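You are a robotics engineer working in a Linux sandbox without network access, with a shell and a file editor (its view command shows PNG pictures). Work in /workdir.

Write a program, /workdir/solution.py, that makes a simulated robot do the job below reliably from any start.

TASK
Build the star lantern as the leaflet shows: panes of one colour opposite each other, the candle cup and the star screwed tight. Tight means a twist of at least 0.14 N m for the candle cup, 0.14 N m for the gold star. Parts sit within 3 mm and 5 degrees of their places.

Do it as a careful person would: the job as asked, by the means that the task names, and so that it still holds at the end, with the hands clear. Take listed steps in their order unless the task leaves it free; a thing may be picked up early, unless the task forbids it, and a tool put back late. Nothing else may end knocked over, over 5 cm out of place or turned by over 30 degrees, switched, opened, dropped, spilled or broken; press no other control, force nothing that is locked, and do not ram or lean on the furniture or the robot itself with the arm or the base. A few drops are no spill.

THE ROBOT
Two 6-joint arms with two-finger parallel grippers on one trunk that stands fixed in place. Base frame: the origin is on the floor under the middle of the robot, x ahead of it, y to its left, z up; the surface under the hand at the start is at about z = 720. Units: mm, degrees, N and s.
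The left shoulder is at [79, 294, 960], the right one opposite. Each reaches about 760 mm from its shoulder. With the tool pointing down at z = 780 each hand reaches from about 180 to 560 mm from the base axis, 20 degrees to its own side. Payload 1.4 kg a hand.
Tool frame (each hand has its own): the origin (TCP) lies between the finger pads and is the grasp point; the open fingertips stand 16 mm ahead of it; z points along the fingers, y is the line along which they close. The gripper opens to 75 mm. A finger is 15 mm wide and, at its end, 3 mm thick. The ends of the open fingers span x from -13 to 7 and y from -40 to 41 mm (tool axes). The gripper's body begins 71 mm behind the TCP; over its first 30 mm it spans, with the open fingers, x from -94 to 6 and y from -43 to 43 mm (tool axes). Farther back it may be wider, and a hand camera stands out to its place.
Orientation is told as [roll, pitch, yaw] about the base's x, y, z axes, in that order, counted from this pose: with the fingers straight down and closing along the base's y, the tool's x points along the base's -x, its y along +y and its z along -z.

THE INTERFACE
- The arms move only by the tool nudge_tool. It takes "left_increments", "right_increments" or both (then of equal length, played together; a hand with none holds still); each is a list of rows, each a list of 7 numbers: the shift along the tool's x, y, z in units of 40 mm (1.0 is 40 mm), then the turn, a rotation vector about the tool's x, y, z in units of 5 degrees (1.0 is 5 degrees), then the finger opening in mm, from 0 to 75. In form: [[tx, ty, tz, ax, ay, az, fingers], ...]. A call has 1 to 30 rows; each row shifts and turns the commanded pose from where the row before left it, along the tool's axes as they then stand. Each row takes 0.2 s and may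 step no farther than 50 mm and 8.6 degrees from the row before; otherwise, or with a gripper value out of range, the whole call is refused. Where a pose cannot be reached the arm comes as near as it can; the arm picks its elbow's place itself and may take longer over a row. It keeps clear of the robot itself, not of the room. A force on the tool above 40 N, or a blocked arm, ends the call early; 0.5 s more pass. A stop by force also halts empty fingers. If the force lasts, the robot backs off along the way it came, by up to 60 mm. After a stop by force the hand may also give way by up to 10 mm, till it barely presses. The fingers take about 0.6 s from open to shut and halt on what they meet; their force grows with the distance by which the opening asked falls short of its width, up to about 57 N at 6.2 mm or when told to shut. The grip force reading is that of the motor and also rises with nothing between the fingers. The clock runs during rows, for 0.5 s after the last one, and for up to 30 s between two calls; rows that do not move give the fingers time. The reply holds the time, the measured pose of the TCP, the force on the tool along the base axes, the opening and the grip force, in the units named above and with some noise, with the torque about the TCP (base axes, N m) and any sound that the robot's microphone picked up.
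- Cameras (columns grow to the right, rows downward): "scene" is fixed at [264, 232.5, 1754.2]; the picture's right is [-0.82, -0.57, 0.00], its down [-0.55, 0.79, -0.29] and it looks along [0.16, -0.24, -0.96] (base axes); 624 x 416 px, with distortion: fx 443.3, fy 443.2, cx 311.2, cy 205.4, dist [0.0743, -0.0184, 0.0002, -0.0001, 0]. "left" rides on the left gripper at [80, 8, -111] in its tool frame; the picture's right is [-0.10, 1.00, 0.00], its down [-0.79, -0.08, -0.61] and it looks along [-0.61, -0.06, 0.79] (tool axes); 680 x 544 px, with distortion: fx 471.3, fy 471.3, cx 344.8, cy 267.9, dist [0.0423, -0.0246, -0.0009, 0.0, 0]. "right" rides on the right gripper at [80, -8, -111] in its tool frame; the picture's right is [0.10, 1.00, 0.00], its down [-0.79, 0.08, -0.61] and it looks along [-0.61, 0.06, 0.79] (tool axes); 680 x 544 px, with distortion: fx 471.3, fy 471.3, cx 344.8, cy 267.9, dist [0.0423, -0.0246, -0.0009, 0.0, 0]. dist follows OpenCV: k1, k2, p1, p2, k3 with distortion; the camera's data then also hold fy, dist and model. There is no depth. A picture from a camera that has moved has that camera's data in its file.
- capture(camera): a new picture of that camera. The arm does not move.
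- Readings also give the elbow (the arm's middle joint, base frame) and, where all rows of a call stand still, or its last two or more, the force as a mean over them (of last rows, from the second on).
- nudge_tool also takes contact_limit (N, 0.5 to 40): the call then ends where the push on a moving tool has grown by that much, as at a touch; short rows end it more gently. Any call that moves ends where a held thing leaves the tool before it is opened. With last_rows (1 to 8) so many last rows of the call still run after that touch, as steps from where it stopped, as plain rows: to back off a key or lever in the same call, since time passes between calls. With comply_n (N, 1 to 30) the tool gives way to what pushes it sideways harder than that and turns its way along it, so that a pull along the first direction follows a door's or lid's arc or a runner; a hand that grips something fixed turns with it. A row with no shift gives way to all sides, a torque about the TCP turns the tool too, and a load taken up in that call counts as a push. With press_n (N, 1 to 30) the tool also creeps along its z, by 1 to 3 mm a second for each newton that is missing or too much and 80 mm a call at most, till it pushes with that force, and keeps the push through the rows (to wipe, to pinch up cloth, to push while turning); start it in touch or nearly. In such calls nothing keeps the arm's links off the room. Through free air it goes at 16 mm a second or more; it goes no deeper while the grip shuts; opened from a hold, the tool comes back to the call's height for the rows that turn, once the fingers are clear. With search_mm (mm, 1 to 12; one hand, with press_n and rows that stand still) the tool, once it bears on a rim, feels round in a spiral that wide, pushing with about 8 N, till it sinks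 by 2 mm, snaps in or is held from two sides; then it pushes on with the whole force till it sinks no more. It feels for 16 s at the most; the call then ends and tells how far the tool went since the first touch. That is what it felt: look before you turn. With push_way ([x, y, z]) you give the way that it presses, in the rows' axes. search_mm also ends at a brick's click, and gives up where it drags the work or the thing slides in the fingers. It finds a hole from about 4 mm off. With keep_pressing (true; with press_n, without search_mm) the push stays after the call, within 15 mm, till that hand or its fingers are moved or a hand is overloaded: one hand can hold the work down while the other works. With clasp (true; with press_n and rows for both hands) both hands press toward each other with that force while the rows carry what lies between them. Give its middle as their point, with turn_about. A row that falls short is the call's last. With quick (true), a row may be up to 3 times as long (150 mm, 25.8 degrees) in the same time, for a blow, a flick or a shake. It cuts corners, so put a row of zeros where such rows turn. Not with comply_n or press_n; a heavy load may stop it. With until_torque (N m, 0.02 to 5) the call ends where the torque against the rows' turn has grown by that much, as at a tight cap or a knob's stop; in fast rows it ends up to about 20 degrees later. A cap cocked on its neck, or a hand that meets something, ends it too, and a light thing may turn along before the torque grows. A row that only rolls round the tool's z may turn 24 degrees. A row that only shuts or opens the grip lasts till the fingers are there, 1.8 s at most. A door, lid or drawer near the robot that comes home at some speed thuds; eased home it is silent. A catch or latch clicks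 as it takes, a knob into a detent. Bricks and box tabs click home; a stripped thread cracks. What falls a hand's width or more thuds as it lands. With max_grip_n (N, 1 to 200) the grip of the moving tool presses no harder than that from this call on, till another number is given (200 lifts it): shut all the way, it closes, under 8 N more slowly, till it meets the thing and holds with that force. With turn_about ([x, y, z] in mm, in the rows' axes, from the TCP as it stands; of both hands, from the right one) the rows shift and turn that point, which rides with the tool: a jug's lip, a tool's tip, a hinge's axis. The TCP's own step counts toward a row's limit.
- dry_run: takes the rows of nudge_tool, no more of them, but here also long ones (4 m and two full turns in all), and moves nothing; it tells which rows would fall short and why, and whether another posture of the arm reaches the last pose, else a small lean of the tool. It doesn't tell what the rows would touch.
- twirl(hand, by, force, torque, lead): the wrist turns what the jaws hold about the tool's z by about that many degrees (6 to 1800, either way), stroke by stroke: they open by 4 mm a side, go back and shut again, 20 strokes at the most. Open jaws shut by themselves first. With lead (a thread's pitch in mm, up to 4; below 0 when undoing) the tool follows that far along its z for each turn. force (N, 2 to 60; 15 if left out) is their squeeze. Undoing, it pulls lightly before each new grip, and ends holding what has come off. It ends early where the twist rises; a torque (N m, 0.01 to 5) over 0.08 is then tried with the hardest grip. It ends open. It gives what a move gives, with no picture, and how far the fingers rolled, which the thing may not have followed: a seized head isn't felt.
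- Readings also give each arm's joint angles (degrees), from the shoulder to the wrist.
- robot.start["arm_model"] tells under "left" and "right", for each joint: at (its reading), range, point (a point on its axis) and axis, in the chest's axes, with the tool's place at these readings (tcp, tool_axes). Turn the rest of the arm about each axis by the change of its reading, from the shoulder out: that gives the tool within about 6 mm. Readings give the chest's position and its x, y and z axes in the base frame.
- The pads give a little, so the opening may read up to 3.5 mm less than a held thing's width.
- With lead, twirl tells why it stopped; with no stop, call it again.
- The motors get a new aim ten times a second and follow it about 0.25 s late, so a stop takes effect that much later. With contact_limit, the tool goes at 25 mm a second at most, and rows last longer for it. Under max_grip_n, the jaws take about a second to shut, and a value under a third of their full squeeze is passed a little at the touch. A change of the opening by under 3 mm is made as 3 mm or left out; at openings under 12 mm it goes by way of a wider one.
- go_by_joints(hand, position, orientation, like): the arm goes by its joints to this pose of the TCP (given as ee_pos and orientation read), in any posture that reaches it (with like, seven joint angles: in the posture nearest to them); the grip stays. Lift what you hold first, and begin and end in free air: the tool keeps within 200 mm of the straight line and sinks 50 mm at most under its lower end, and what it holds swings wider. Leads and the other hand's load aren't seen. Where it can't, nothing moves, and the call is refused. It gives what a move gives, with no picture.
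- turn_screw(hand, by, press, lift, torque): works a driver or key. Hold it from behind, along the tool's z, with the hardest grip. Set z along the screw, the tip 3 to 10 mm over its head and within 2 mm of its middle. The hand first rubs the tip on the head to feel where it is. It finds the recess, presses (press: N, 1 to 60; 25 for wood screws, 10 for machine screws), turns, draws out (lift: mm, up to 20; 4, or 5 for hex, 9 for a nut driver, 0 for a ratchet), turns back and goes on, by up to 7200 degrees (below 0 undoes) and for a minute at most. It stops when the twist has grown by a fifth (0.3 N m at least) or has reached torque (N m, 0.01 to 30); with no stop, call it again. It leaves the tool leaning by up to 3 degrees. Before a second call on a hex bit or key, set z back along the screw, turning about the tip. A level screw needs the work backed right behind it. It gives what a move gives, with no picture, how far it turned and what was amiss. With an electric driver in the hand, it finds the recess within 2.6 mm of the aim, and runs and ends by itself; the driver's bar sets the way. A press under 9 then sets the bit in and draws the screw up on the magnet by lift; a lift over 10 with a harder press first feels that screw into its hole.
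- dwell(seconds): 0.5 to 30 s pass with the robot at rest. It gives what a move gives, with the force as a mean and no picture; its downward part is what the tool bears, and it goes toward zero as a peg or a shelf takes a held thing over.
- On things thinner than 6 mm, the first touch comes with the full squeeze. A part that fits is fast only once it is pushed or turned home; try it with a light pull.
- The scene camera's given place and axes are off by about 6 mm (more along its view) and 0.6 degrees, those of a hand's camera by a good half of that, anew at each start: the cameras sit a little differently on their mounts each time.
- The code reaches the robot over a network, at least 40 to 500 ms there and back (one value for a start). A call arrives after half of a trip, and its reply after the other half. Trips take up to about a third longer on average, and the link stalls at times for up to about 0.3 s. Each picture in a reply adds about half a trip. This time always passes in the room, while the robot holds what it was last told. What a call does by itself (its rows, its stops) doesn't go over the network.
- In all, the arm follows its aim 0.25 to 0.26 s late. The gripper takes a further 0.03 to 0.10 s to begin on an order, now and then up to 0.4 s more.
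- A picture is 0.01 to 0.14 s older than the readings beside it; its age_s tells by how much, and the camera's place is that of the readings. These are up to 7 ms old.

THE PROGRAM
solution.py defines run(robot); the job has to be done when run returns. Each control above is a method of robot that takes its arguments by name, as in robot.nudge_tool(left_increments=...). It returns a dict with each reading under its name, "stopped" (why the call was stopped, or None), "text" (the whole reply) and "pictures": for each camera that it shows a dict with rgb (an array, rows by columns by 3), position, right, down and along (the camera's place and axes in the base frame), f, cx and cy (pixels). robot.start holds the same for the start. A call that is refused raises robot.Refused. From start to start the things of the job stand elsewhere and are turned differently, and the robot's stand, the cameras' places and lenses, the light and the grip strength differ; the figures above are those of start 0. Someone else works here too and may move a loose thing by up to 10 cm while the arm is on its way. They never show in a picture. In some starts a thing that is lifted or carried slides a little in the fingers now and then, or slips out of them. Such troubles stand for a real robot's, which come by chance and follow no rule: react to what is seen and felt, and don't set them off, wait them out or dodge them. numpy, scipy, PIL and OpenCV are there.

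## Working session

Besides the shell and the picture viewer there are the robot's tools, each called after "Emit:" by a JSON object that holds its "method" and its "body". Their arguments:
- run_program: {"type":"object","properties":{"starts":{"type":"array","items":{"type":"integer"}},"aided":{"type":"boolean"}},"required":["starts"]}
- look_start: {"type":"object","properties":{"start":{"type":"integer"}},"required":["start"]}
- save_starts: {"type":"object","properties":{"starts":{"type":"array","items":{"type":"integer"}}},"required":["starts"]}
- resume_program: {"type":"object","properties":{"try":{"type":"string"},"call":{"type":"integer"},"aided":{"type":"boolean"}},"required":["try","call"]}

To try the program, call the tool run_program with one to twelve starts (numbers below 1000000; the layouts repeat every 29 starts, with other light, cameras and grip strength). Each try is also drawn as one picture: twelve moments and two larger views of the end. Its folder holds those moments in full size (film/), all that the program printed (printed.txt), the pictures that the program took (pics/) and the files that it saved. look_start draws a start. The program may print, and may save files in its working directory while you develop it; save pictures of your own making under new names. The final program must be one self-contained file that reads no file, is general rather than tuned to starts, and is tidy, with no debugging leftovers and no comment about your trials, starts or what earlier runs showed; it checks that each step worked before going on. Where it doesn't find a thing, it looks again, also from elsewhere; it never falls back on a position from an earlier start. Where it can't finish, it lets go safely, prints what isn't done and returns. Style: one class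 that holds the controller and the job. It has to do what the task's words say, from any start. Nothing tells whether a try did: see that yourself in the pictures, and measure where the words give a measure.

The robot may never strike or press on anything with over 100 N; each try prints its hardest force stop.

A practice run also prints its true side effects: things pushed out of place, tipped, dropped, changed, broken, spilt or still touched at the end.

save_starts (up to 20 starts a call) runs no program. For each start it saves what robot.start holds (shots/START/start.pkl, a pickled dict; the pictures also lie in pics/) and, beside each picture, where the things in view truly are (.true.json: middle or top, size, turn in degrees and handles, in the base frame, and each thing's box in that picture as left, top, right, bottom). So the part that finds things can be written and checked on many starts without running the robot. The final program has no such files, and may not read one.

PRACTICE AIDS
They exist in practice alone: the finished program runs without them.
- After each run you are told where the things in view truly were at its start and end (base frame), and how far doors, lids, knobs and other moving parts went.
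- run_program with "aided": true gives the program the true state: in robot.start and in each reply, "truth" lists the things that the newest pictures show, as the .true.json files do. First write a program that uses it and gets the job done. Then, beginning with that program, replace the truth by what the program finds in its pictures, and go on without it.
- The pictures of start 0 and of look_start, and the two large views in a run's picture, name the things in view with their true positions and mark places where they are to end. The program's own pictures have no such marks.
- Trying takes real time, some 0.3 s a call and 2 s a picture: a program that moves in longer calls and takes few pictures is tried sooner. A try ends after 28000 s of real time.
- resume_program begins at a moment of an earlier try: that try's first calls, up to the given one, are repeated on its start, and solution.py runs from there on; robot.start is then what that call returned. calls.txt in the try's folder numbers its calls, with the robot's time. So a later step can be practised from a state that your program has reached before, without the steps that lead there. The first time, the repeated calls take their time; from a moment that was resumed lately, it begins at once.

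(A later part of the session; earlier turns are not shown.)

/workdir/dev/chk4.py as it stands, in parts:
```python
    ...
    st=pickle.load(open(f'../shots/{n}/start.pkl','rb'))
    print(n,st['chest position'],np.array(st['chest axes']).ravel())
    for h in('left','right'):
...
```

View /workdir/tmp/m.png

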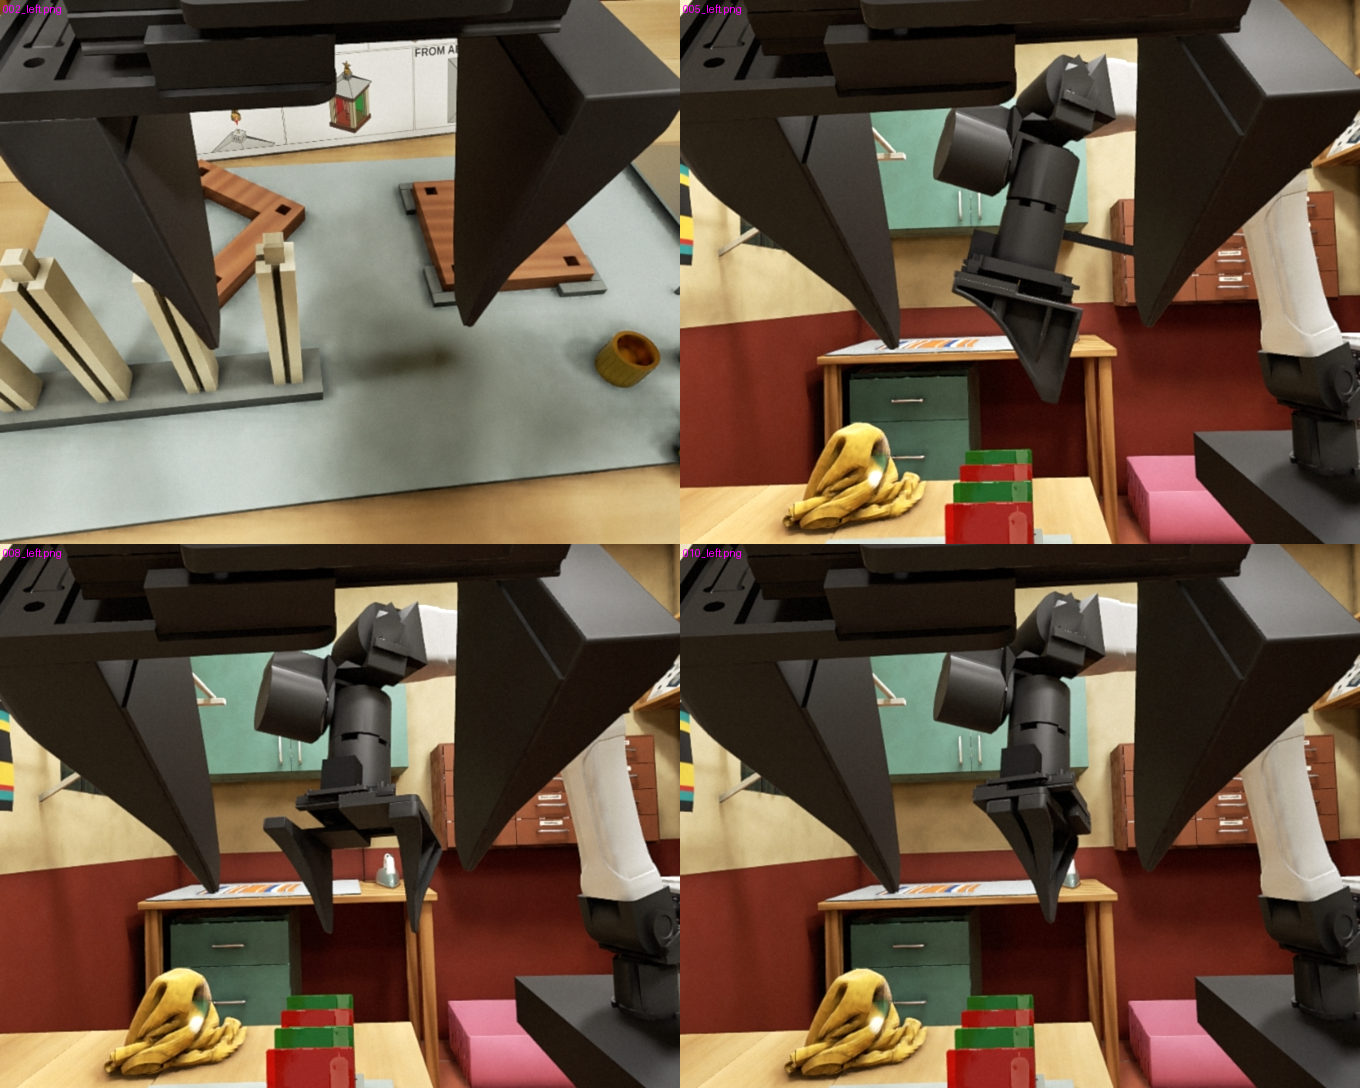

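```bash
mkdir -p /workdir/src && cd /workdir/src && cat > a_head.py <<'E'
"""Builds the star lantern with two soft arms, guided by edge models fitted to camera pictures.

Units are mm, degrees, N and s. Poses are 4x4 matrices. Every part has its origin at the middle of its foot.
"""
import itertools
from types import SimpleNamespace as Record

import cv2
import numpy as np
from numpy.lib.stride_tricks import sliding_window_view
from scipy.spatial import ConvexHull

cv2.setNumThreads(1)

X, Y, Z = np.eye(3)
DOWN = np.diag([-1.0, 1.0, -1.0])
SQUARE = np.array([(1, 1), (-1, 1), (-1, -1), (1, -1)], float)


def unit(vectors):
    return vectors / np.maximum(np.linalg.norm(vectors, axis=-1, keepdims=True), 1e-9)


def rotation(vector):
    return cv2.Rodrigues(np.radians(np.asarray(vector, float)))[0]


def pose(position=(0, 0, 0), axes=np.eye(3)):
    matrix = np.eye(4)
    matrix[:3, :3], matrix[:3, 3] = axes, position
    return matrix


def spun(angle, axis=Z):
    return pose(axes=rotation(angle * np.asarray(axis, float)))


def inverse(matrix):
    return np.linalg.inv(matrix)


def placed(matrix, points):
    return np.asarray(points, float) @ matrix[:3, :3].T + matrix[:3, 3]


def difference(new, old):
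    """The shift and the turn, in base axes, that take one pose to another."""
    relative = new[:3, :3] @ old[:3, :3].T
    return np.r_[new[:3, 3] - old[:3, 3], np.degrees(cv2.Rodrigues(relative)[0].ravel())]


def moved(matrix, change):
    change = np.r_[change, np.zeros(6 - len(change))]
    return pose(matrix[:3, 3] + change[:3], rotation(change[3:]) @ matrix[:3, :3])


def spread(shift, turn):
    return np.diag(np.r_[np.ones(3) * shift, np.ones(3) * turn] ** 2)


def rectangle(x0, x1, y0, y1, z):
    return np.array([(x1, y1, z), (x0, y1, z), (x0, y0, z), (x1, y0, z)], float)


def square(half, z, x=0, y=0):
    return rectangle(x - half, x + half, y - half, y + half, z)


def circle(radius, z, count=20):
    angles = np.arange(count) * 2 * np.pi / count
    return np.c_[radius * np.cos(angles), radius * np.sin(angles), np.full(count, z)]


def loop(corners):
    return list(zip(corners, np.roll(corners, -1, axis=0)))


def cage(bottom, top):
    return loop(bottom) + loop(top) + list(zip(bottom, top))


def block(x0, x1, y0, y1, z0, z1):
    return np.r_[rectangle(x0, x1, y0, y1, z0), rectangle(x0, x1, y0, y1, z1)]


def pillar(half, z0, z1, x=0, y=0):
    return np.r_[square(half, z0, x, y), square(half, z1, x, y)]


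def drum(radius, z0, z1):
    return np.r_[circle(radius, z0, 10), circle(radius, z1, 10)]


def faces(corners):
    """The planes (normal, distance) that bound the convex hull of some corners."""
    planes = ConvexHull(corners).equations * [1, 1, 1, -1]
    return planes[np.unique(planes.round(2) + 0.0, axis=0, return_index=True)[1]]


def shape(edges=(), solids=(), rods=(), **more):
    """Edges and round walls (radius, foot, top) show in pictures; convex solids hide and obstruct."""
    return Record(edges=np.array(edges, float).reshape(-1, 2, 3), rods=rods, solids=list(solids),
                  planes=[faces(solid) for solid in solids], **more)
E
cat > c_vision.py <<'E'

    # ---------------------------------------------------------------- fitting models to pictures

    @staticmethod
    def view_of(picture, name):
        left, _, right = np.linalg.svd(np.array([picture['right'], picture['down'], picture['along']]).T)
        image = np.asarray(picture['rgb'], np.float32)
        return Record(name=name, image=image, size=np.array(image.shape[1::-1]), maps=None, screens=[],
                      focal=np.array([picture['f'], picture.get('fy', picture['f'])]),
                      centre=np.array([picture['cx'], picture['cy']]),
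                      dist=np.array(picture.get('dist', [0.0] * 5), float),
                      pose=pose(picture['position'], left @ right))

    @staticmethod
    def project(view, points):
        local = (points - view.pose[:3, 3]) @ view.pose[:3, :3]
        depth = np.maximum(local[..., 2], 1.0)
        x, y = local[..., 0] / depth, local[..., 1] / depth
        k1, k2, p1, p2 = view.dist[:4]
        r2 = np.minimum(x * x + y * y, 2.0)
        gain = 1 + r2 * (k1 + r2 * k2)
        return np.stack([x * gain + 2 * p1 * x * y + p2 * (r2 + 2 * x * x),
                         y * gain + 2 * p2 * x * y + p1 * (r2 + 2 * y * y)], -1) * view.focal + view.centre

    @staticmethod
    def at_height(view, pixels, height):
        """Where the rays through some pixels meet a level plane."""
        lens = np.c_[np.r_[np.diag(view.focal), [[0, 0]]], np.r_[view.centre, 1]]
        flat = cv2.undistortPoints(np.array(pixels, float).reshape(-1, 1, 2), lens, view.dist).reshape(-1, 2)
        rays = np.c_[flat, np.ones(len(flat))] @ view.pose[:3, :3].T
        return view.pose[:3, 3] + rays * (height - view.pose[2, 3]) / np.minimum(rays[:, 2:], -1e-3)

    def visible(self, view, points, bodies):
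        """Which points lie in the picture with no body in front of them."""
        eye = view.pose[:3, 3]
        pixels = self.project(view, points)
        shown = ((points - eye) @ view.pose[:3, 2] > 20) & (pixels > 4).all(1) & (pixels < view.size - 5).all(1)
        for body in view.screens + bodies:
            if not shown.any() or not body.shape.planes:
                continue
            rays = ((points[shown] - eye) @ body.pose[:3, :3]).astype(np.float32)
            planes = np.concatenate(body.shape.planes)
            starts = np.cumsum([0] + [len(group) for group in body.shape.planes[:-1]])
            room = planes[:, 3] + getattr(body, 'blur', -0.4) - planes[:, :3] @ placed(inverse(body.pose), eye)
            rate = planes[:, :3].astype(np.float32) @ rays.T
            reach = room.astype(np.float32)[:, None] / np.where(np.abs(rate) < 1e-6, 1e-6, rate)
            enter = np.maximum.reduceat(np.where(rate <= -1e-6, reach, 0), starts)
            leave = np.minimum.reduceat(np.where(rate > -1e-6, reach, 1), starts)
            shown[shown] = ~(np.maximum(enter, 0) < np.minimum(leave, 1)).any(0)
        return shown

    def outline(self, view, body, bodies, spacing=4.0):
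        """Points along the visible edges of a body, with the edges' directions, in the body's frame."""
        eye = placed(inverse(body.pose), view.pose[:3, 3])
        edges = [body.shape.edges]
        for radius, foot, top in body.shape.rods:
            sides = np.arctan2(eye[1], eye[0]) + np.array([-1, 1]) * np.arccos(min(radius / np.hypot(*eye[:2]), 1))
            edges.append([[(radius * np.cos(a), radius * np.sin(a), z) for z in (foot, top)] for a in sides])
        edges = np.concatenate(edges)
        along = edges[:, 1] - edges[:, 0]
        sight = edges.mean(1) - eye
        length = np.linalg.norm(np.cross(along, sight), axis=1) / (sight ** 2).sum(1) * view.focal[0]
        counts = np.clip(np.round(length / spacing), 1, 90).astype(int)
        index = np.repeat(np.arange(len(edges)), counts)
        share = (np.arange(len(index)) - np.repeat(np.cumsum(counts) - counts, counts) + 0.7) / (counts[index] + 0.4)
        points = edges[index, 0] + share[:, None] * along[index]
        shown = self.visible(view, placed(body.pose, points), bodies)
        return points[shown], unit(along[index])[shown]

    def traced(self, view, body, marks):
        """World points, pixels and picture normals of a body's outline at its present pose."""
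        points = placed(body.pose, marks[0])
        pixels = self.project(view, points)
        tangents = unit(self.project(view, placed(body.pose, marks[0] + marks[1])) - pixels)
        return points, pixels, tangents[:, ::-1] * [-1, 1]

    @staticmethod
    def nearest_edges(view, pixels, normals, width):
        """How far along each normal the likeliest picture edge lies, and how distinct it is."""
        steps = np.arange(-int(5 * width) - 5, int(5 * width) + 6) / 2
        tangents = normals[:, ::-1] * [-1, 1]
        profile = 0
        for side in (-1.5, 0, 1.5):
            grid = (pixels + side * tangents)[:, None] + steps[:, None] * normals[:, None]
            profile = profile + cv2.remap(view.image, grid.astype(np.float32), None, cv2.INTER_LINEAR,
                                          borderMode=cv2.BORDER_REPLICATE) / 3
        slope = np.linalg.norm(profile[:, 4:] - profile[:, :-4], axis=2)
        before, here, after = slope[:, :-2], slope[:, 1:-1], slope[:, 2:]
        contrast = here / (np.linalg.norm(profile[:, 3:-3], axis=2) + 60) * ((here > before) & (here >= after))
        best = (np.minimum(contrast, 0.2) * np.exp(-0.5 * (steps[3:-3] / width) ** 2)).argmax(1)
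        pick = np.arange(len(best)), best
        fraction = (before - after)[pick] / np.minimum((before - 2 * here + after)[pick], -1e-6)
        return steps[3:-3][best] + 0.25 * np.clip(fraction, -1, 1), np.clip((contrast[pick] - 0.015) / 0.06, 0, 1)

    def solve(self, matches, free, width):
        """Moves the free cameras and bodies so that matched points land on their picture edges."""
        slots = {id(item): slice(6 * n, 6 * n + 6) for n, item in enumerate(free)}
        for _ in range(3):
            normal, pull = np.zeros((6 * len(free),) * 2), np.zeros(6 * len(free))
            for item in free:
                slot, firmness = slots[id(item)], np.linalg.inv(item.spread)
                normal[slot, slot], pull[slot] = firmness, firmness @ difference(item.guess, item.pose)
            for view, body, own, goals, normals, weights in matches:
                points = placed(body.pose, own)
                misses = ((goals - self.project(view, points)) * normals).sum(1)
                local = (points - view.pose[:3, 3]) @ view.pose[:3, :3]
                slope = np.c_[normals, -(normals * local[:, :2]).sum(1) / local[:, 2]] * view.focal[0] / local[:, 2:]
                slope = slope @ view.pose[:3, :3].T
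                jacobian = np.zeros((len(own), len(pull)))
                for item, sign in ((view, -1), (body, 1)):
                    if id(item) in slots:
                        lever = np.radians(np.cross(points - item.pose[:3, 3], slope))
                        jacobian[:, slots[id(item)]] = sign * np.c_[slope, lever]
                weights = weights / (1 + (2 * misses / width) ** 2) / max(width, 1)
                normal += jacobian.T @ (jacobian * weights[:, None])
                pull += jacobian.T @ (misses * weights)
            doubt = np.linalg.inv(normal)
            for item in free:
                slot = slots[id(item)]
                item.pose, item.doubt = moved(item.pose, (doubt @ pull)[slot]), doubt[slot, slot]

    def fit(self, views, bodies, free, others=(), widths=(3, 2, 1.4, 1, 0.8)):
        """Refines poses by their edges. Each view and body is told how many marks it has and what share fits."""
        pairs = [(view, body) for view in views for body in bodies]
        for number, width in enumerate(widths):
            if number in (0, 2):
                marks = [self.outline(view, body, [*bodies, *others]) for view, body in pairs]
            matches = []
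            for (view, body), mark in zip(pairs, marks):
                if len(mark[0]):
                    _, pixels, normals = self.traced(view, body, mark)
                    offsets, weights = self.nearest_edges(view, pixels, normals, width)
                    matches.append((view, body, mark[0], pixels + offsets[:, None] * normals, normals, weights))
            self.solve(matches, free, width)
        for item in [*views, *bodies]:
            item.marks = item.hits = 0
        for view, body, own, goals, normals, weights in matches:
            misses = ((goals - self.project(view, placed(body.pose, own))) * normals).sum(1)
            for item in (view, body):
                item.marks += len(own)
                item.hits += (weights * np.exp(-(misses / 0.9) ** 2)).sum()
        for item in [*views, *bodies]:
            item.score = item.hits / (item.marks + 5)

    @staticmethod
    def edge_maps(view):
        """For eight directions, how near each pixel is to an edge of that direction."""
        if view.maps is None:
            view.scale = 1 if view.name == 'scene' else 2
            image = cv2.GaussianBlur(view.image, (0, 0), 0.5 * view.scale + 0.1)
            light = np.linalg.norm(image, axis=2) + 60
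            across, down = cv2.Sobel(image, -1, 1, 0) / 8, cv2.Sobel(image, -1, 0, 1) / 8
            xx, yy, xy = [(a * b).sum(2) / light ** 2 for a, b in ((across, across), (down, down), (across, down))]
            size = np.sqrt(xx + yy)
            ridge = size > 0.7 * cv2.dilate(size, np.ones((3, 3), np.uint8))
            strength = np.clip((size - 0.006) / 0.025, 0, 1) * ridge
            angle = np.arctan2(2 * xy, xx - yy) * 4 / np.pi
            maps = []
            for direction in range(8):
                layer = strength * np.clip(2.4 - 2 * np.abs((angle - direction + 4) % 8 - 4), 0, 1)
                layer = cv2.dilate(layer, np.ones((2 * view.scale - 1,) * 2, np.uint8))[::view.scale, ::view.scale]
                layer = cv2.GaussianBlur(layer, (0, 0), 0.7)
                maps.append(layer - 0.5 * cv2.blur(layer, (13, 13)))
            view.maps = np.array(maps, np.float32)
        return view.maps

    def search(self, view, bodies, item, starts, radius, others=(), keep=1):
        """Slides the outline over the picture from each starting pose of a camera or body. Gives the best poses."""
        maps = self.edge_maps(view)
        span = int(np.ceil(radius / view.scale))
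        windows = sliding_window_view(np.pad(maps, ((0, 0), (span, span), (span, span))), (2 * span + 1,) * 2, (1, 2))
        penalty = 1 - 0.2 * (np.hypot(*np.mgrid[-span:span + 1, -span:span + 1]) / span) ** 2
        origin, found, marks = item.pose, [], None
        for start in starts:
            item.pose = start
            if marks is None or item is not view:
                marks = [self.outline(view, body, [*bodies, *others], 3.0 * view.scale) for body in bodies]
                stride = 1 + sum(len(mark[0]) for mark in marks) // 400
                marks = [(points[::stride], along[::stride]) for points, along in marks]
            traces = [self.traced(view, body, mark) for body, mark in zip(bodies, marks)]
            pixels, normals = (np.concatenate([trace[n] for trace in traces]) for n in (1, 2))
            if len(pixels) < 8:
                continue
            cells = np.clip(np.round(pixels / view.scale).astype(int), 0, np.array(maps.shape[:0:-1]) - 1)
            directions = np.round(np.arctan2(normals[:, 1], normals[:, 0]) * 8 / np.pi).astype(int) % 8
            total = sum(windows[d, y, x] for d, (x, y) in zip(directions, cells)) * penalty / (len(cells) + 10)
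            for _ in range(keep):
                _, best, _, cell = cv2.minMaxLoc(total)
                found.append((best, start, marks, traces, (np.array(cell) - span) * view.scale))
                cv2.circle(total, cell, 2, -1.0, -1)
        poses = []
        for _, start, marks, traces, shift in sorted(found, key=lambda entry: -entry[0])[:keep]:
            item.pose = start
            self.solve([(view, body, mark[0], trace[1] + shift, np.tile(axis, (len(mark[0]), 1)), np.ones(len(mark[0])))
                        for body, mark, trace in zip(bodies, marks, traces) for axis in np.eye(2)], [item], 8 + radius / 4)
            poses.append(item.pose)
        item.pose = origin
        return poses

    def match(self, view, bodies, item, starts, radius, others=(), keep=3):
        """Searches for a camera's or body's pose in one picture, refines the candidates and keeps the best."""
        best = (0.0, 0, item.pose, item.spread)
        for candidate in self.search(view, bodies, item, starts, radius, others, keep):
            item.pose = candidate
            self.fit([view], bodies, [item], others)
            if item.score > best[0]:
                best = item.score, item.marks, item.pose, item.doubt
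        item.score, item.marks, item.pose, item.doubt = best
        return item.score
E
cat > ../dev/dv.py <<'E'
# development helpers (exec after the library)
import pickle,os,sys,time
np.set_printoptions(precision=2,suppress=True,linewidth=200)
def overlay(L,view,bodies,others=(),sc=2,crop=None,rot=None):
    im=cv2.resize(np.clip(view.image,0,255).astype(np.uint8)[...,::-1],None,fx=sc,fy=sc,interpolation=cv2.INTER_CUBIC)
    for b in bodies:
        m=L.outline(view,b,[*bodies,*others],5.0/sc)
        if not len(m[0]): continue
        for u in (L.project(view,placed(b.pose,m[0]))+0.5)*sc-0.5:
            im[int(round(u[1])),int(round(u[0]))]=(255,0,255)
            if sc>2: im[int(round(u[1])):int(round(u[1]))+2,int(round(u[0])):int(round(u[0]))+2]=(255,0,255)
    if crop is not None:
        c,r=crop;u=(L.project(view,np.array(c,float))*sc).astype(int);r=int(r*sc)
        im=cv2.copyMakeBorder(im,r,r,r,r,0);u=np.clip(u,0,np.array(view.size)*sc-1);im=im[u[1]:u[1]+2*r,u[0]:u[0]+2*r]
    return im[::-1,::-1] if (view.name!='scene' if rot is None else rot) else im
def sheet(ims,cols,name='/workdir/tmp/m.png'):
    h=max(i.shape[0] for i in ims);w=max(i.shape[1] for i in ims)
    W=np.zeros((h*((len(ims)+cols-1)//cols),w*cols,3),np.uint8)
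    for j,i in enumerate(ims):
        i=np.ascontiguousarray(i);cv2.putText(i,str(j),(3,14),0,0.5,(255,255,0),1)
        W[j//cols*h:j//cols*h+i.shape[0],j%cols*w:j%cols*w+i.shape[1]]=i
    cv2.imwrite(name,W)
E
cd ../dev && cat > ms1.py <<'E'
src='/workdir/src/'
exec(open(src+'a_head.py').read());exec('class V:\n'+open(src+'c_vision.py').read());exec(open('dv.py').read())
L=V();log=pickle.load(open('../runs/005_start0/log.pkl','rb'));T2=pickle.load(open('../tmp/T2.pkl','rb'))
VS=[L.view_of(d['pictures'][d['cam']],d['cam']) for d in log]
for v,T in zip(VS,T2): v.read=v.pose;v.pose=T
if __name__=='__main__':
    ims=[]
    for c,r,ids in (((415,-41,744),60,(25,26,27,28)),((357,-75,737),60,(25,26,27,28)),((415,-103,785),60,(25,26,27,28))):
        for i in ids: ims.append(overlay(L,VS[i],[],sc=3,crop=(c,r)))
    sheet(ims,4)
E
python3 ms1.py
```

```text
(no output)
```

View /workdir/tmp/m.png

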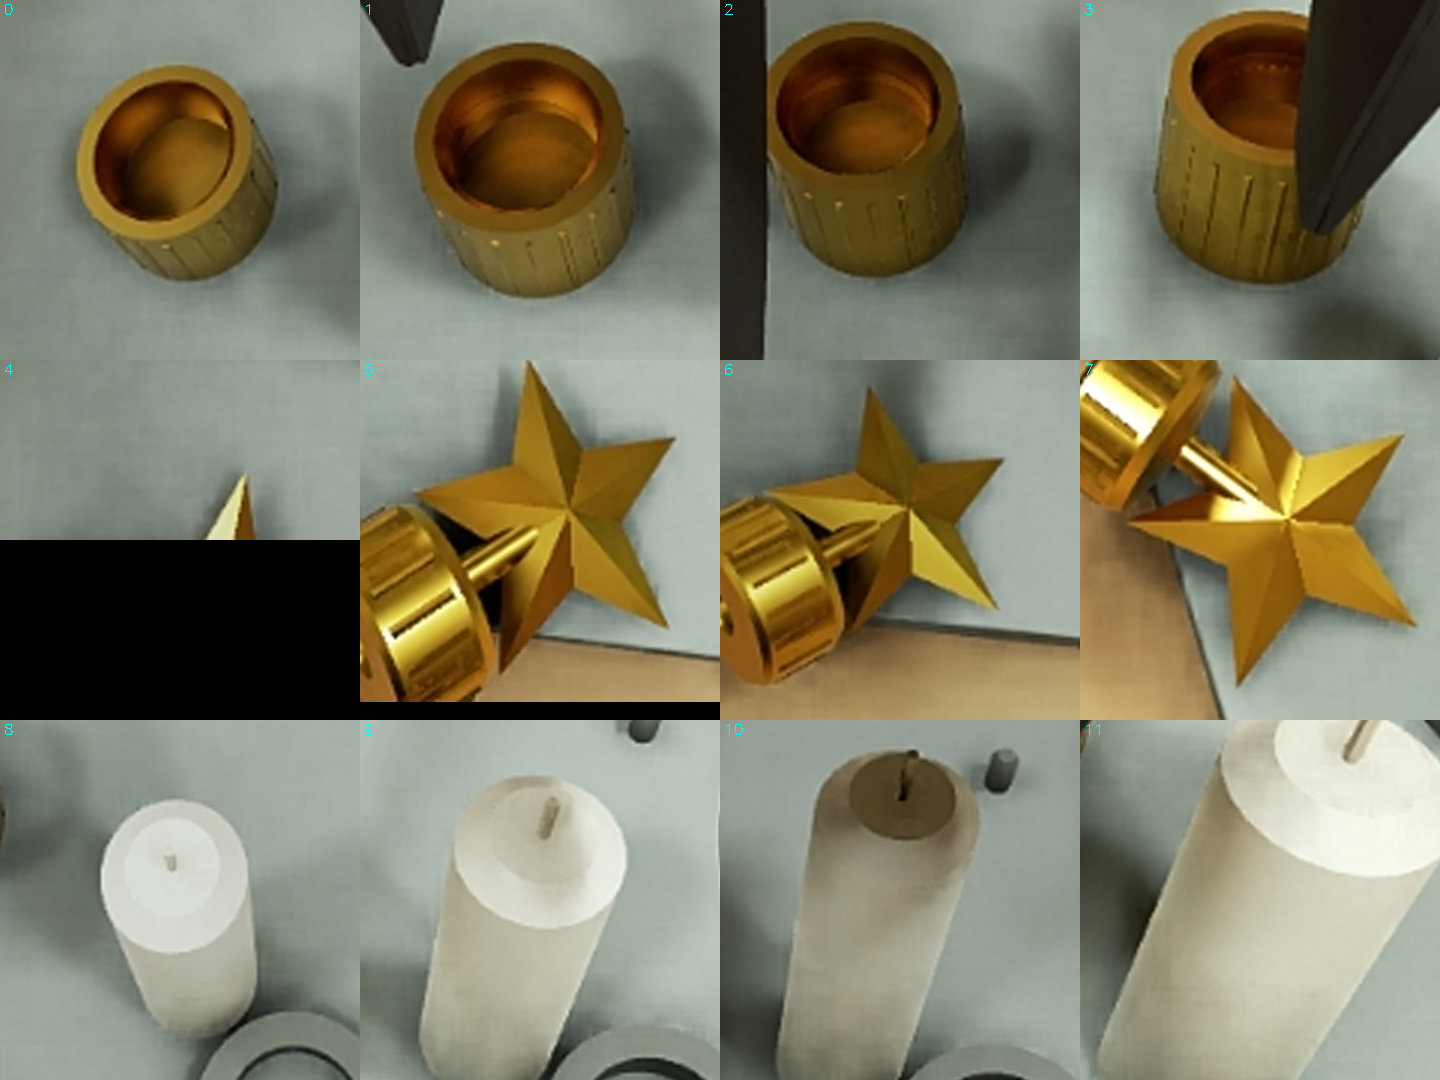

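```bash
cd /workdir/dev && cat > ms2.py <<'E'
exec(open('ms1.py').read().split("if __name__")[0])
from scipy.optimize import least_squares
P=dict(h=18,ho=50,hw=5.25,b1=66,b2=76,bl=40,bh=8,rx0=-148,rx1=-112,ry0=176,ry1=404,rh=14,qx0=-174,qx1=-66,qy0=-401,qy1=-209,qh=20,bx0=-215,bx1=125,by=420,
 sr=3.5,sz=27,gx=-135,gy=-140,gr=20,gi=13,gh=8,kx=-70,ky=-135,kr=3,kz=9,
 pw=10,gw=1.9,gd=5,tw=5,t0=14,t1=142,t2=154.8,
 cr=15.5,ch=30,ci=12,cf=14, nr=11,ns=61,nt=7,nz=64,
 ar=12.7,a0=1,a1=14,a2=15,ac=33,aR=22,ai=9,at=4,
 fw=65,fh=18,fo=35,fi=5.5, ew=72,e0=8,e1=9,ec=13,e2=50,e3=70,e4=79, lw=44,lt=1.5,lh=127)
def shapes(p):
    p=Record(**p);S={}
    E=cage(square(65,0),square(65,p.h))[4:];so=[pillar(65,0,p.h)]
    for s in SQUARE:
        E+=loop(square(p.hw,p.h,*s*p.ho))
        a,b,l=p.b1,p.b2,p.bl
        c=np.c_[np.array([(b,b),(b,b-l),(a,b-l),(a,a),(b-l,a),(b-l,b)])*s,np.full(6,p.bh)]
        E+=[loop(c)[i] for i in(0,1,4,5)]
        so+=[block(c[0,0],c[i,0],c[0,1],c[i,1],0,p.bh) for i in(2,4)]
    for b in (block(p.rx0,p.rx1,p.ry0,p.ry1,0,p.rh),block(p.qx0,p.qx1,p.qy0,p.qy1,0,p.qh)):
        E+=cage(b[:4],b[4:])[4:];so.append(b)
    E+=loop(rectangle(p.bx0,p.bx1,-p.by,p.by,0))+loop(circle(p.sr,p.sz,8))+loop(circle(p.gr,p.gh)+[p.gx,p.gy,0])+loop(circle(p.gi,p.gh)+[p.gx,p.gy,0])+loop(circle(p.kr,p.kz,8)+[p.kx,p.ky,0])
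    S['board']=shape(E,so,[(p.sr,p.h,p.sz)])
    w=p.pw;E=cage(square(w,p.t0),square(w,p.t1))+list(zip(square(p.tw,p.t1),square(p.tw,p.t2)))+loop(square(p.tw,p.t2))
    for s in(-1,1): E+=[((-w,s*p.gw,p.t0),(-w,s*p.gw,p.t1)),((s*p.gw,w,p.t0),(s*p.gw,w,p.t1))]
    S['post']=shape(E,[pillar(w,p.t0,p.t1),pillar(p.tw,0,p.t2)])
    S['cup']=shape(loop(circle(p.cr,0))+loop(circle(p.cr,p.ch))+loop(circle(p.ci,p.ch)),[drum(p.cr,0,p.ch)],[(p.cr,0,p.ch)])
    S['candle']=shape(loop(circle(p.nr,0))+loop(circle(p.nr,p.ns))+loop(circle(p.nt,p.nz)),[np.r_[drum(p.nr,0,p.ns),circle(p.nt,p.nz,10)]],[(p.nr,0,p.ns)])
    a=np.arange(10)*np.pi/5;r=np.where(np.arange(10)%2,p.ai,p.aR);c=np.c_[r*np.sin(a),0*a,p.ac+r*np.cos(a)]
    S['star']=shape(loop(circle(p.ar,p.a0))+loop(circle(p.ar,p.a1))+loop(c)+[(k,(0,s*p.at,p.ac)) for k in c for s in(-1,1)],[drum(p.ar,p.a0,p.a1)]+[np.r_[c[[i-1,i,i+1]],[(0,p.at,p.ac),(0,-p.at,p.ac)]] for i in range(0,10,2)],[(p.ar,p.a0,p.a1)])
    E=cage(square(p.fw,0),square(p.fw,p.fh))+cage(square(p.fo,0),square(p.fo,p.fh))
    for s in SQUARE: E+=loop(square(p.fi,p.fh,*s*50))
    S['frame']=shape(E,[placed(spun(90*i),block(p.fo,p.fw,-p.fw,p.fw,0,p.fh)) for i in range(4)])
    E=cage(square(p.ew,p.e1),square(p.ec,p.e2))+cage(square(p.ec,p.e2),square(p.ec,p.e3))[4:]+loop(circle(p.sr,p.e4,8))
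    S['roof']=shape(E,[np.r_[square(p.ew,p.e1),square(p.ec,p.e2)],pillar(p.ec,p.e2,p.e3)],[(p.sr,p.e3,p.e4)])
    b=block(-p.lw,p.lw,-p.lt,p.lt,0,p.lh);S['pane']=shape(cage(b[:4],b[4:]),[b])
    return S
S=shapes(P)
def body(k,T,sp): return Record(kind=k,shape=S[k],pose=T,guess=T,spread=sp)
flat=spread((3,3,.01),(.01,.01,3))
bodies=[body('board',pose((560,10,729)),spread(.01,.001))]+[body('post',pose((430,210+60*i,729)),spread((.5,.5,.01),1)) for i in range(4)]
bodies+=[body('pane',pose((440,-217-52*i,729)),spread((1,.5,.01),1.5)) for i in range(4)]
bodies+=[body('cup',pose((415,-41,729)),flat),body('candle',pose((415,-103,729)),flat),body('frame',pose((588,276,729),rotation([0,0,-38])),flat),body('roof',pose((600,-240,729)),flat)]
R=rotation([0,0,36])@rotation([105,0,0]);bodies.append(body('star',pose(np.array([357,-75,737])-27.5*R[:,2],R),spread(4,8)))
for v,d in zip(VS,log):
    v.guess=v.pose;v.spread=spread(3,1)
    if v.name!='scene':
        so=[np.array([(x,s*(37.5+y),z) for x,y,z in ((8,0,15),(-7,0,13),(-8,0,3),(8,4,13),(5,11,-11),(9,28,-56),(9,0,-62),(-45,0,-29),(-88,0,-62),(-88,28,-62))]) for s in(-1,1)]+[block(-94,10,-90,90,-100,-60)]
        v.screens=[Record(shape=shape([],so),pose=v.pose@inverse(v.read)@pose(d[v.name+'_ee_pos'],rotation([0,0,d[v.name+'_orientation'][2]])@rotation([0,d[v.name+'_orientation'][1],0])@rotation([d[v.name+'_orientation'][0],0,0])@DOWN),blur=4)]
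def segs(sh,eye):
    E=[sh.edges]
    for r,f,t in sh.rods:
        a=np.arctan2(eye[1],eye[0])+np.array([-1,1])*np.arccos(min(r/np.hypot(*eye[:2]),1));E.append([[(r*np.cos(k),r*np.sin(k),z) for z in(f,t)] for k in a])
    return np.concatenate(E)
def fitparams(views,names,width,prior=3):
    global S
    M=[]
    for v in views:
        for b in bodies:
            m=L.outline(v,b,bodies)
            if not len(m[0]): continue
            _,px,n=L.traced(v,b,m);o,w=L.nearest_edges(v,px,n,width)
            eye=placed(inverse(b.pose),v.pose[:3,3]);E=segs(b.shape,eye);d=E[:,1]-E[:,0]
            u=((m[0][:,None]-E[:,0])*d).sum(2)/(d*d).sum(1);dist=np.linalg.norm(E[:,0]+u.clip(0,1)[...,None]*d-m[0][:,None],axis=2);i=dist.argmin(1)
            M.append((v,b,eye,i,u[np.arange(len(i)),i],px+o[:,None]*n,n,w))
    def res(p):
        Sp=shapes(p);out=[]
        for v,b,eye,i,u,g,n,w in M:
            E=segs(Sp[b.kind],eye);out.append(((L.project(v,placed(b.pose,E[i,0]+u[:,None]*(E[i,1]-E[i,0])))-g)*n).sum(1))
        return np.concatenate(out)
    r=res(P);J=np.array([(res({**P,k:P[k]+.05})-r)/.05 for k in names]).T;w0=np.concatenate([m[-1] for m in M]);x=np.zeros(len(names))
    for _ in range(10):
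        w=w0/(1+(2*(r+J@x)/width)**2);x=-np.linalg.solve(J.T@(J*w[:,None])+np.eye(len(x))/prior**2,J.T@(r*w))
    for k,d in zip(names,x): P[k]+=d
    S=shapes(P)
    for b in bodies: b.shape=S[b.kind]
if __name__=='__main__':
    VV=[v for i,v in enumerate(VS) if i not in(0,8,11,19,32)]
    L.match(VS[27],[bodies[-1]],bodies[-1],[moved(bodies[-1].pose,[0,0,0,0,0,a]) for a in(-8,0,8)],20)
    loose=[k for k in P if k[0] in 'gkcnafel' and k not in('gw','gd','cf','e0')]
    for wd in (10,8,6,4,3,2,1.5,1,1):
        fitparams(VV,loose if wd>3 else [k for k in P if k not in('gd','cf','e0','t0')],wd)
        L.fit(VV,bodies,bodies[1:]+(VV if wd<4 else []),widths=(min(wd,4),))
    print({k:round(float(v),2) for k,v in P.items()})
    for b in bodies: print(b.kind,difference(b.pose,b.guess),b.marks,round(b.score,2))
    pickle.dump((P,[b.pose for b in bodies],[v.pose for v in VS]),open('../tmp/ms2.pkl','wb'))
    sheet([overlay(L,VS[i],bodies,sc=3,crop=(c,r)) for i,c,r in ((26,(415,-41,744),75),(27,(357,-75,737),75),(28,(357,-75,737),75),(26,(415,-103,765),75),(26,(425,-135,735),75),(23,(600,-240,790),75),(23,(530,-240,740),75),(21,(600,-240,790),75),(29,(415,-103,785),75))],3)
E
time python3 ms2.py
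```

```text
{'h': 17.73, 'ho': 50.12, 'hw': 5.51, 'b1': 66.0, 'b2': 75.65, 'bl': 39.68, 'bh': 7.68, 'rx0': -148.0, 'rx1': -112.01, 'ry0': 176.18, 'ry1': 404.54, 'rh': 13.63, 'qx0': -174.93, 'qx1': -65.38, 'qy0': -400.19, 'qy1': -209.25, 'qh': 19.98, 'bx0': -214.73, 'bx1': 124.71, 'by': 419.88, 'sr': 3.08, 'sz': 27.14, 'gx': -128.27, 'gy': -137.17, 'gr': 20.61, 'gi': 19.44, 'gh': 7.07, 'kx': -77.53, 'ky': -139.41, 'kr': -0.0, 'kz': 7.42, 'pw': 9.89, 'gw': 2.1, 'gd': 5.0, 'tw': 5.03, 't0': 14.0, 't1': 142.07, 't2': 154.98, 'cr': 16.08, 'ch': 29.76, 'ci': 12.97, 'cf': 14.0, 'nr': 11.0, 'ns': 67.13, 'nt': 11.1, 'nz': 67.1, 'ar': 12.19, 'a0': 2.74, 'a1': 16.01, 'a2': 15.0, 'ac': 33.59, 'aR': 21.78, 'ai': 9.45, 'at': 4.71, 'fw': 64.87, 'fh': 17.39, 'fo': 35.28, 'fi': 5.79, 'ew': 72.46, 'e0': 8.0, 'e1': 12.09, 'ec': 14.84, 'e2': 47.04, 'e3': 69.05, 'e4': 77.05, 'lw': 45.02, 'lt': -0.0, 'lh': 124.58}
board [0. 0. 0. 0. 0. 0.] 7436 0.71
post [ 0.11  0.14  0.   -0.06 -0.04 -0.02] 1921 0.84
post [ 0.21  0.22  0.   -0.03 -0.09 -0.02] 1463 0.78
post [ 0.11  0.31 -0.    0.01 -0.07  0.25] 1122 0.82
post [ 0.04  0.51 -0.    0.06 -0.06  0.49] 741 0.86
pane [ 1.41  1.56 -0.    1.   -0.54  0.43] 790 0.55
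pane [0.41 0.48 0.   0.21 0.15 0.18] 615 0.52
pane [-0.86 -0.32 -0.   -0.34  1.31 -0.89] 343 0.42
pane [-0.26  0.54  0.   -0.21  1.77 -1.13] 371 0.45
cup [ 0.34 -0.03  0.    0.   -0.    0.86] 822 0.68
candle [ 0.34  0.24  0.    0.   -0.    0.27] 943 0.48
frame [ 0.38  0.27  0.    0.   -0.   -0.19] 2580 0.71
roof [ 0.6  -0.25  0.    0.    0.   -0.01] 1989 0.56
star [-3.79  1.94  9.88  8.15 -9.68  0.23] 881 0.37
real	0m45.420s
user	0m49.215s
sys	0m2.921s
```

View /workdir/tmp/m.png

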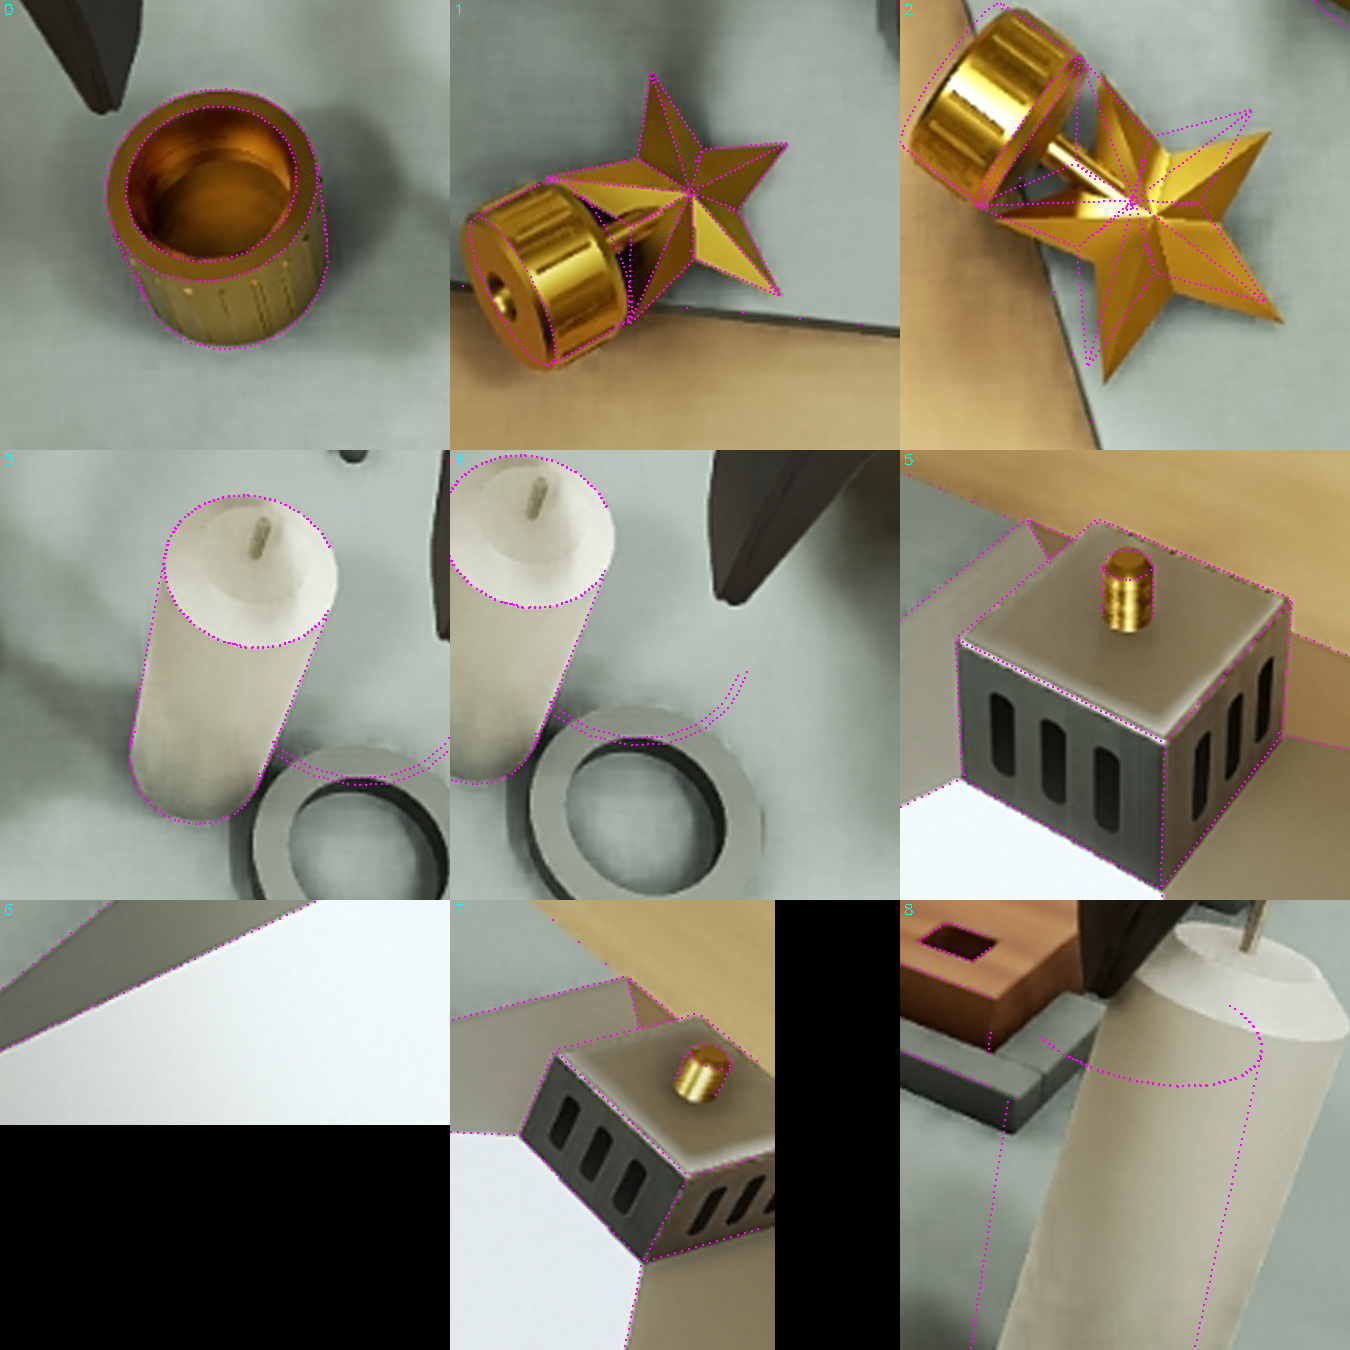

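```bash
cd /workdir/dev && cat > ms3.py <<'E'
exec(open('ms2.py').read().split("if __name__")[0])
P1,BP,VP=pickle.load(open('../tmp/ms2.pkl','rb'))
for b,T in zip(bodies,BP): b.pose=T
for v,T in zip(VS,VP): v.pose=T
v=VS[26];c=L.project(v,np.array([425,-135,735.]))
ring=L.at_height(v,[c+(np.array([225,225])-[196,365])/3],737)[0]-[560,10,729];print(ring)
c=L.project(v,np.array([415,-103,765.]));peg=L.at_height(v,[c+(np.array([225,225])-[352,-5])/3],735)[0]-[560,10,729];print(peg)
P.update(P1);P.update(gx=ring[0],gy=ring[1],gr=19,gi=13,gh=8,kx=peg[0],ky=peg[1],kr=3,kz=9,nt=7,nz=72,ns=68,lw=44,lt=1.5,lh=127,a0=1,a1=15,ar=12.8,ac=33,aR=22)
S=shapes(P)
for b in bodies: b.shape=S[b.kind]
good=[VS[i] for i in(2,20,21,22,23,24,25,26,27,30,31)]
for wd in (6,4,3,2,1.5): fitparams(good,['gx','gy','gr','gi','gh','kx','ky','kz','nt','nz'],wd)
for i in(28,29):
    v=VS[i];v.guess=v.pose=moved(v.read,difference(VS[27].pose,VS[27].read));v.spread=spread(4,1.5);v.screens=[]
    print(L.match(v,[b for b in bodies if b.kind in('board','cup','candle','frame')],v,[v.pose@spun(a) for a in np.arange(-4,5,1.)],60),difference(v.pose,v.guess))
good+=[VS[28],VS[29]]
for wd in (4,3,2,1.5,1,1):
    L.fit(good,bodies,bodies[5:]+good,widths=(wd,));fitparams(good,[k for k in P if k[0] in 'gkcna' and k not in('gw','gd','cf','kr','aR','ac')],wd)
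print({k:round(float(v),2) for k,v in P.items() if k[0] in 'gkcna'})
for b in bodies[5:]: print(b.kind,difference(b.pose,b.guess),b.marks,round(b.score,2))
print(bodies[-1].pose,placed(bodies[-1].pose,[0,0,27.5]))
pickle.dump((P,[b.pose for b in bodies],[v.pose for v in VS]),open('../tmp/ms3.pkl','wb'))
sheet([overlay(L,VS[i],bodies,sc=3,crop=(c,r)) for i,c,r in ((27,(357,-75,737),75),(28,(357,-75,737),75),(26,(425,-135,735),75),(29,(415,-103,785),75),(20,(440,-240,850),75),(21,(440,-269,850),75))],3)
E
time python3 ms3.py
```

```text
Traceback (most recent call last):
  File "/workdir/dev/ms3.py", line 1, in <module>
    exec(open('ms2.py').read().split("if __name__")[0])
    ~~~~^^^^^^^^^^^^^^^^^^^^^^^^^^^^^^^^^^^^^^^^^^^^^^^
  File "<string>", line 1
    exec(open('ms1.py').read().split("
                                     ^
SyntaxError: unterminated string literal (detected at line 1)

real	0m0.095s
user	0m0.079s
sys	0m0.016s
```

View /workdir/tmp/m.png

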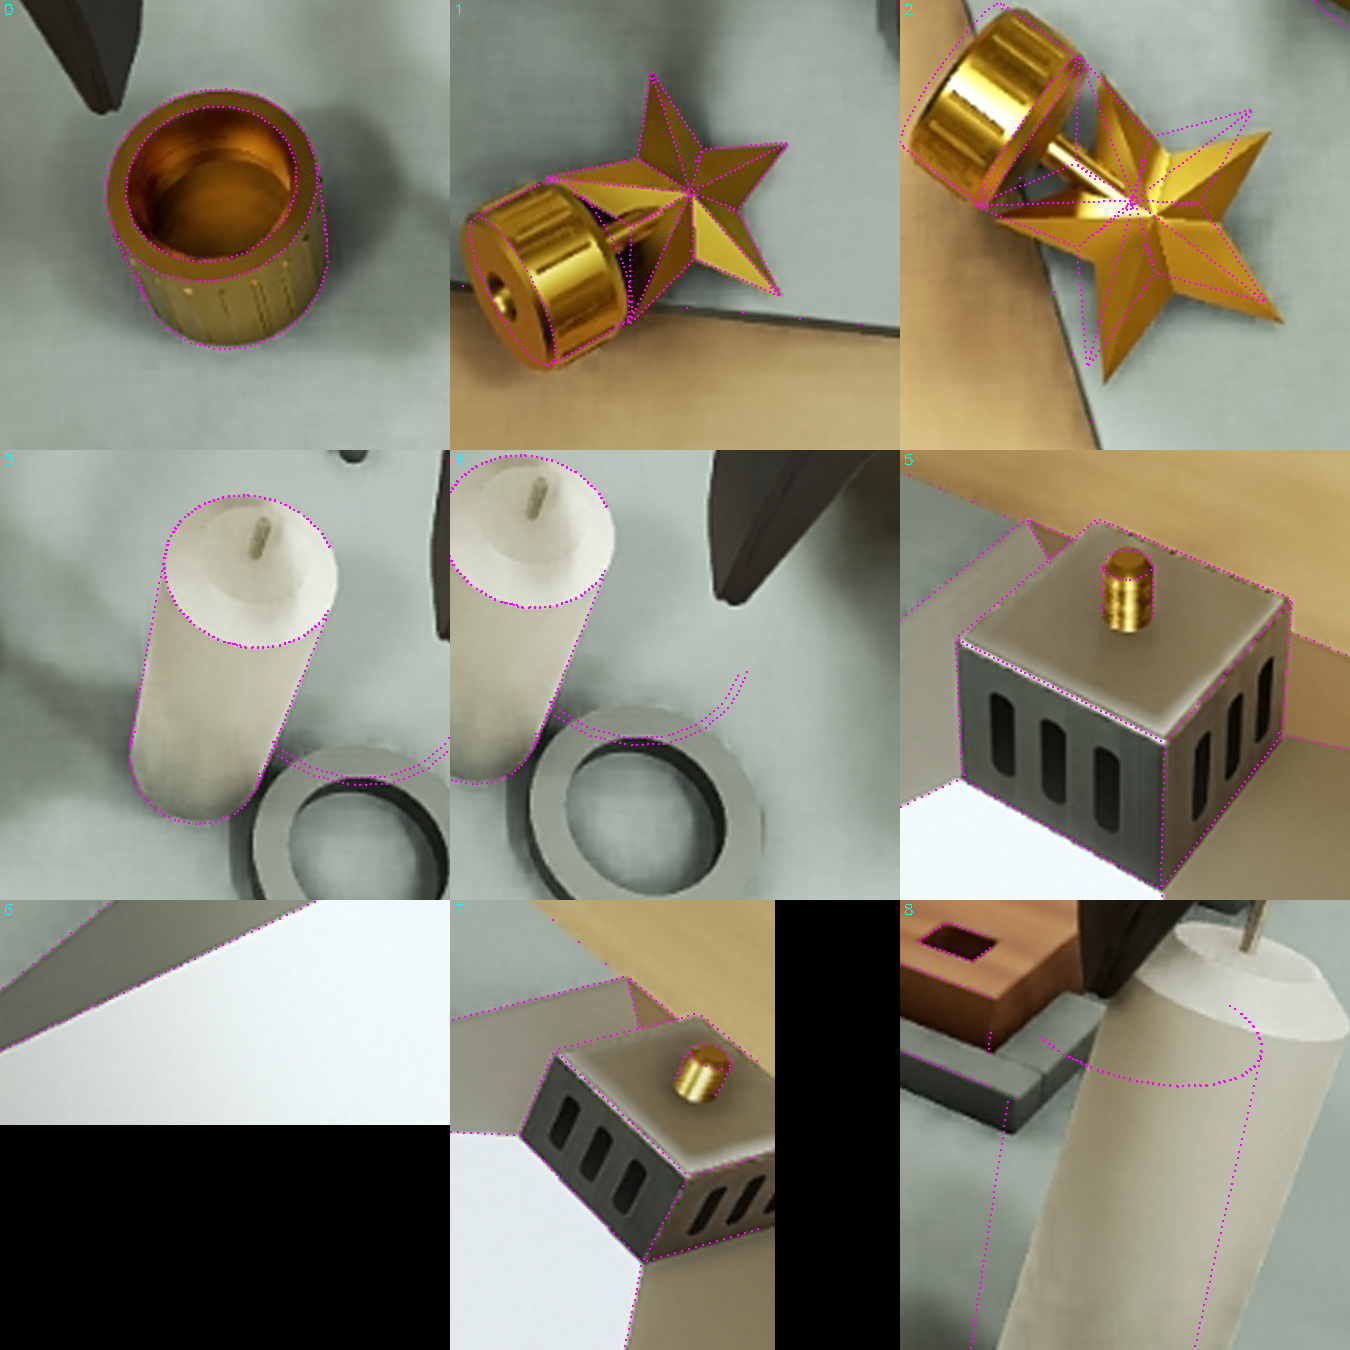

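```bash
cd /workdir/dev && sed -i '1s/.*/exec(open("ms2.py").read().split("\\nif __name__")[0])/' ms3.py && time python3 ms3.py
```

```text
[-159.8  -139.24    8.  ]
[ -81.92 -138.18    6.  ]
0.3196405684819552 [ -3.06  -0.22 -10.28  -3.71   0.59  -0.6 ]
0.27580605312383133 [ 3.94  1.59 -2.74 -3.22  3.8   1.81]
{'gx': -159.71, 'gy': -139.65, 'gr': 18.15, 'gi': 12.55, 'gh': 6.79, 'kx': -79.65, 'ky': -139.71, 'kr': 3.0, 'kz': 5.38, 'gw': 2.1, 'gd': 5.0, 'cr': 16.04, 'ch': 29.81, 'ci': 13.02, 'cf': 14.0, 'nr': 10.98, 'ns': 68.45, 'nt': 11.01, 'nz': 68.52, 'ar': 12.9, 'a0': 1.19, 'a1': 14.72, 'a2': 15.0, 'ac': 33.0, 'aR': 22.0, 'ai': 9.53, 'at': 5.64}
pane [ 0.43  1.16  0.    0.7  -0.24 -0.09] 550 0.51
pane [ 0.1   0.19  0.    0.15 -0.02 -0.13] 542 0.42
pane [-0.22  0.77  0.    0.45  0.48 -0.23] 306 0.42
pane [-0.69  0.78 -0.    0.77  0.44  0.4 ] 317 0.36
cup [ 0.44  0.14  0.    0.   -0.    0.3 ] 768 0.65
candle [ 0.09  0.26 -0.   -0.   -0.    0.04] 859 0.47
frame [-0.55  2.8   0.    0.   -0.    1.17] 531 0.24
roof [ 0.66  0.04 -0.   -0.    0.   -0.01] 1458 0.64
star [-3.07  1.04  9.32  4.84 -6.73  0.06] 833 0.4
[[  0.8    0.04   0.6  338.32]
 [  0.58  -0.29  -0.76 -52.47]
 [  0.14   0.96  -0.26 753.44]
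 [  0.     0.     0.     1.  ]] [354.78 -73.35 746.42]
real	0m21.139s
user	0m20.998s
sys	0m2.748s
```

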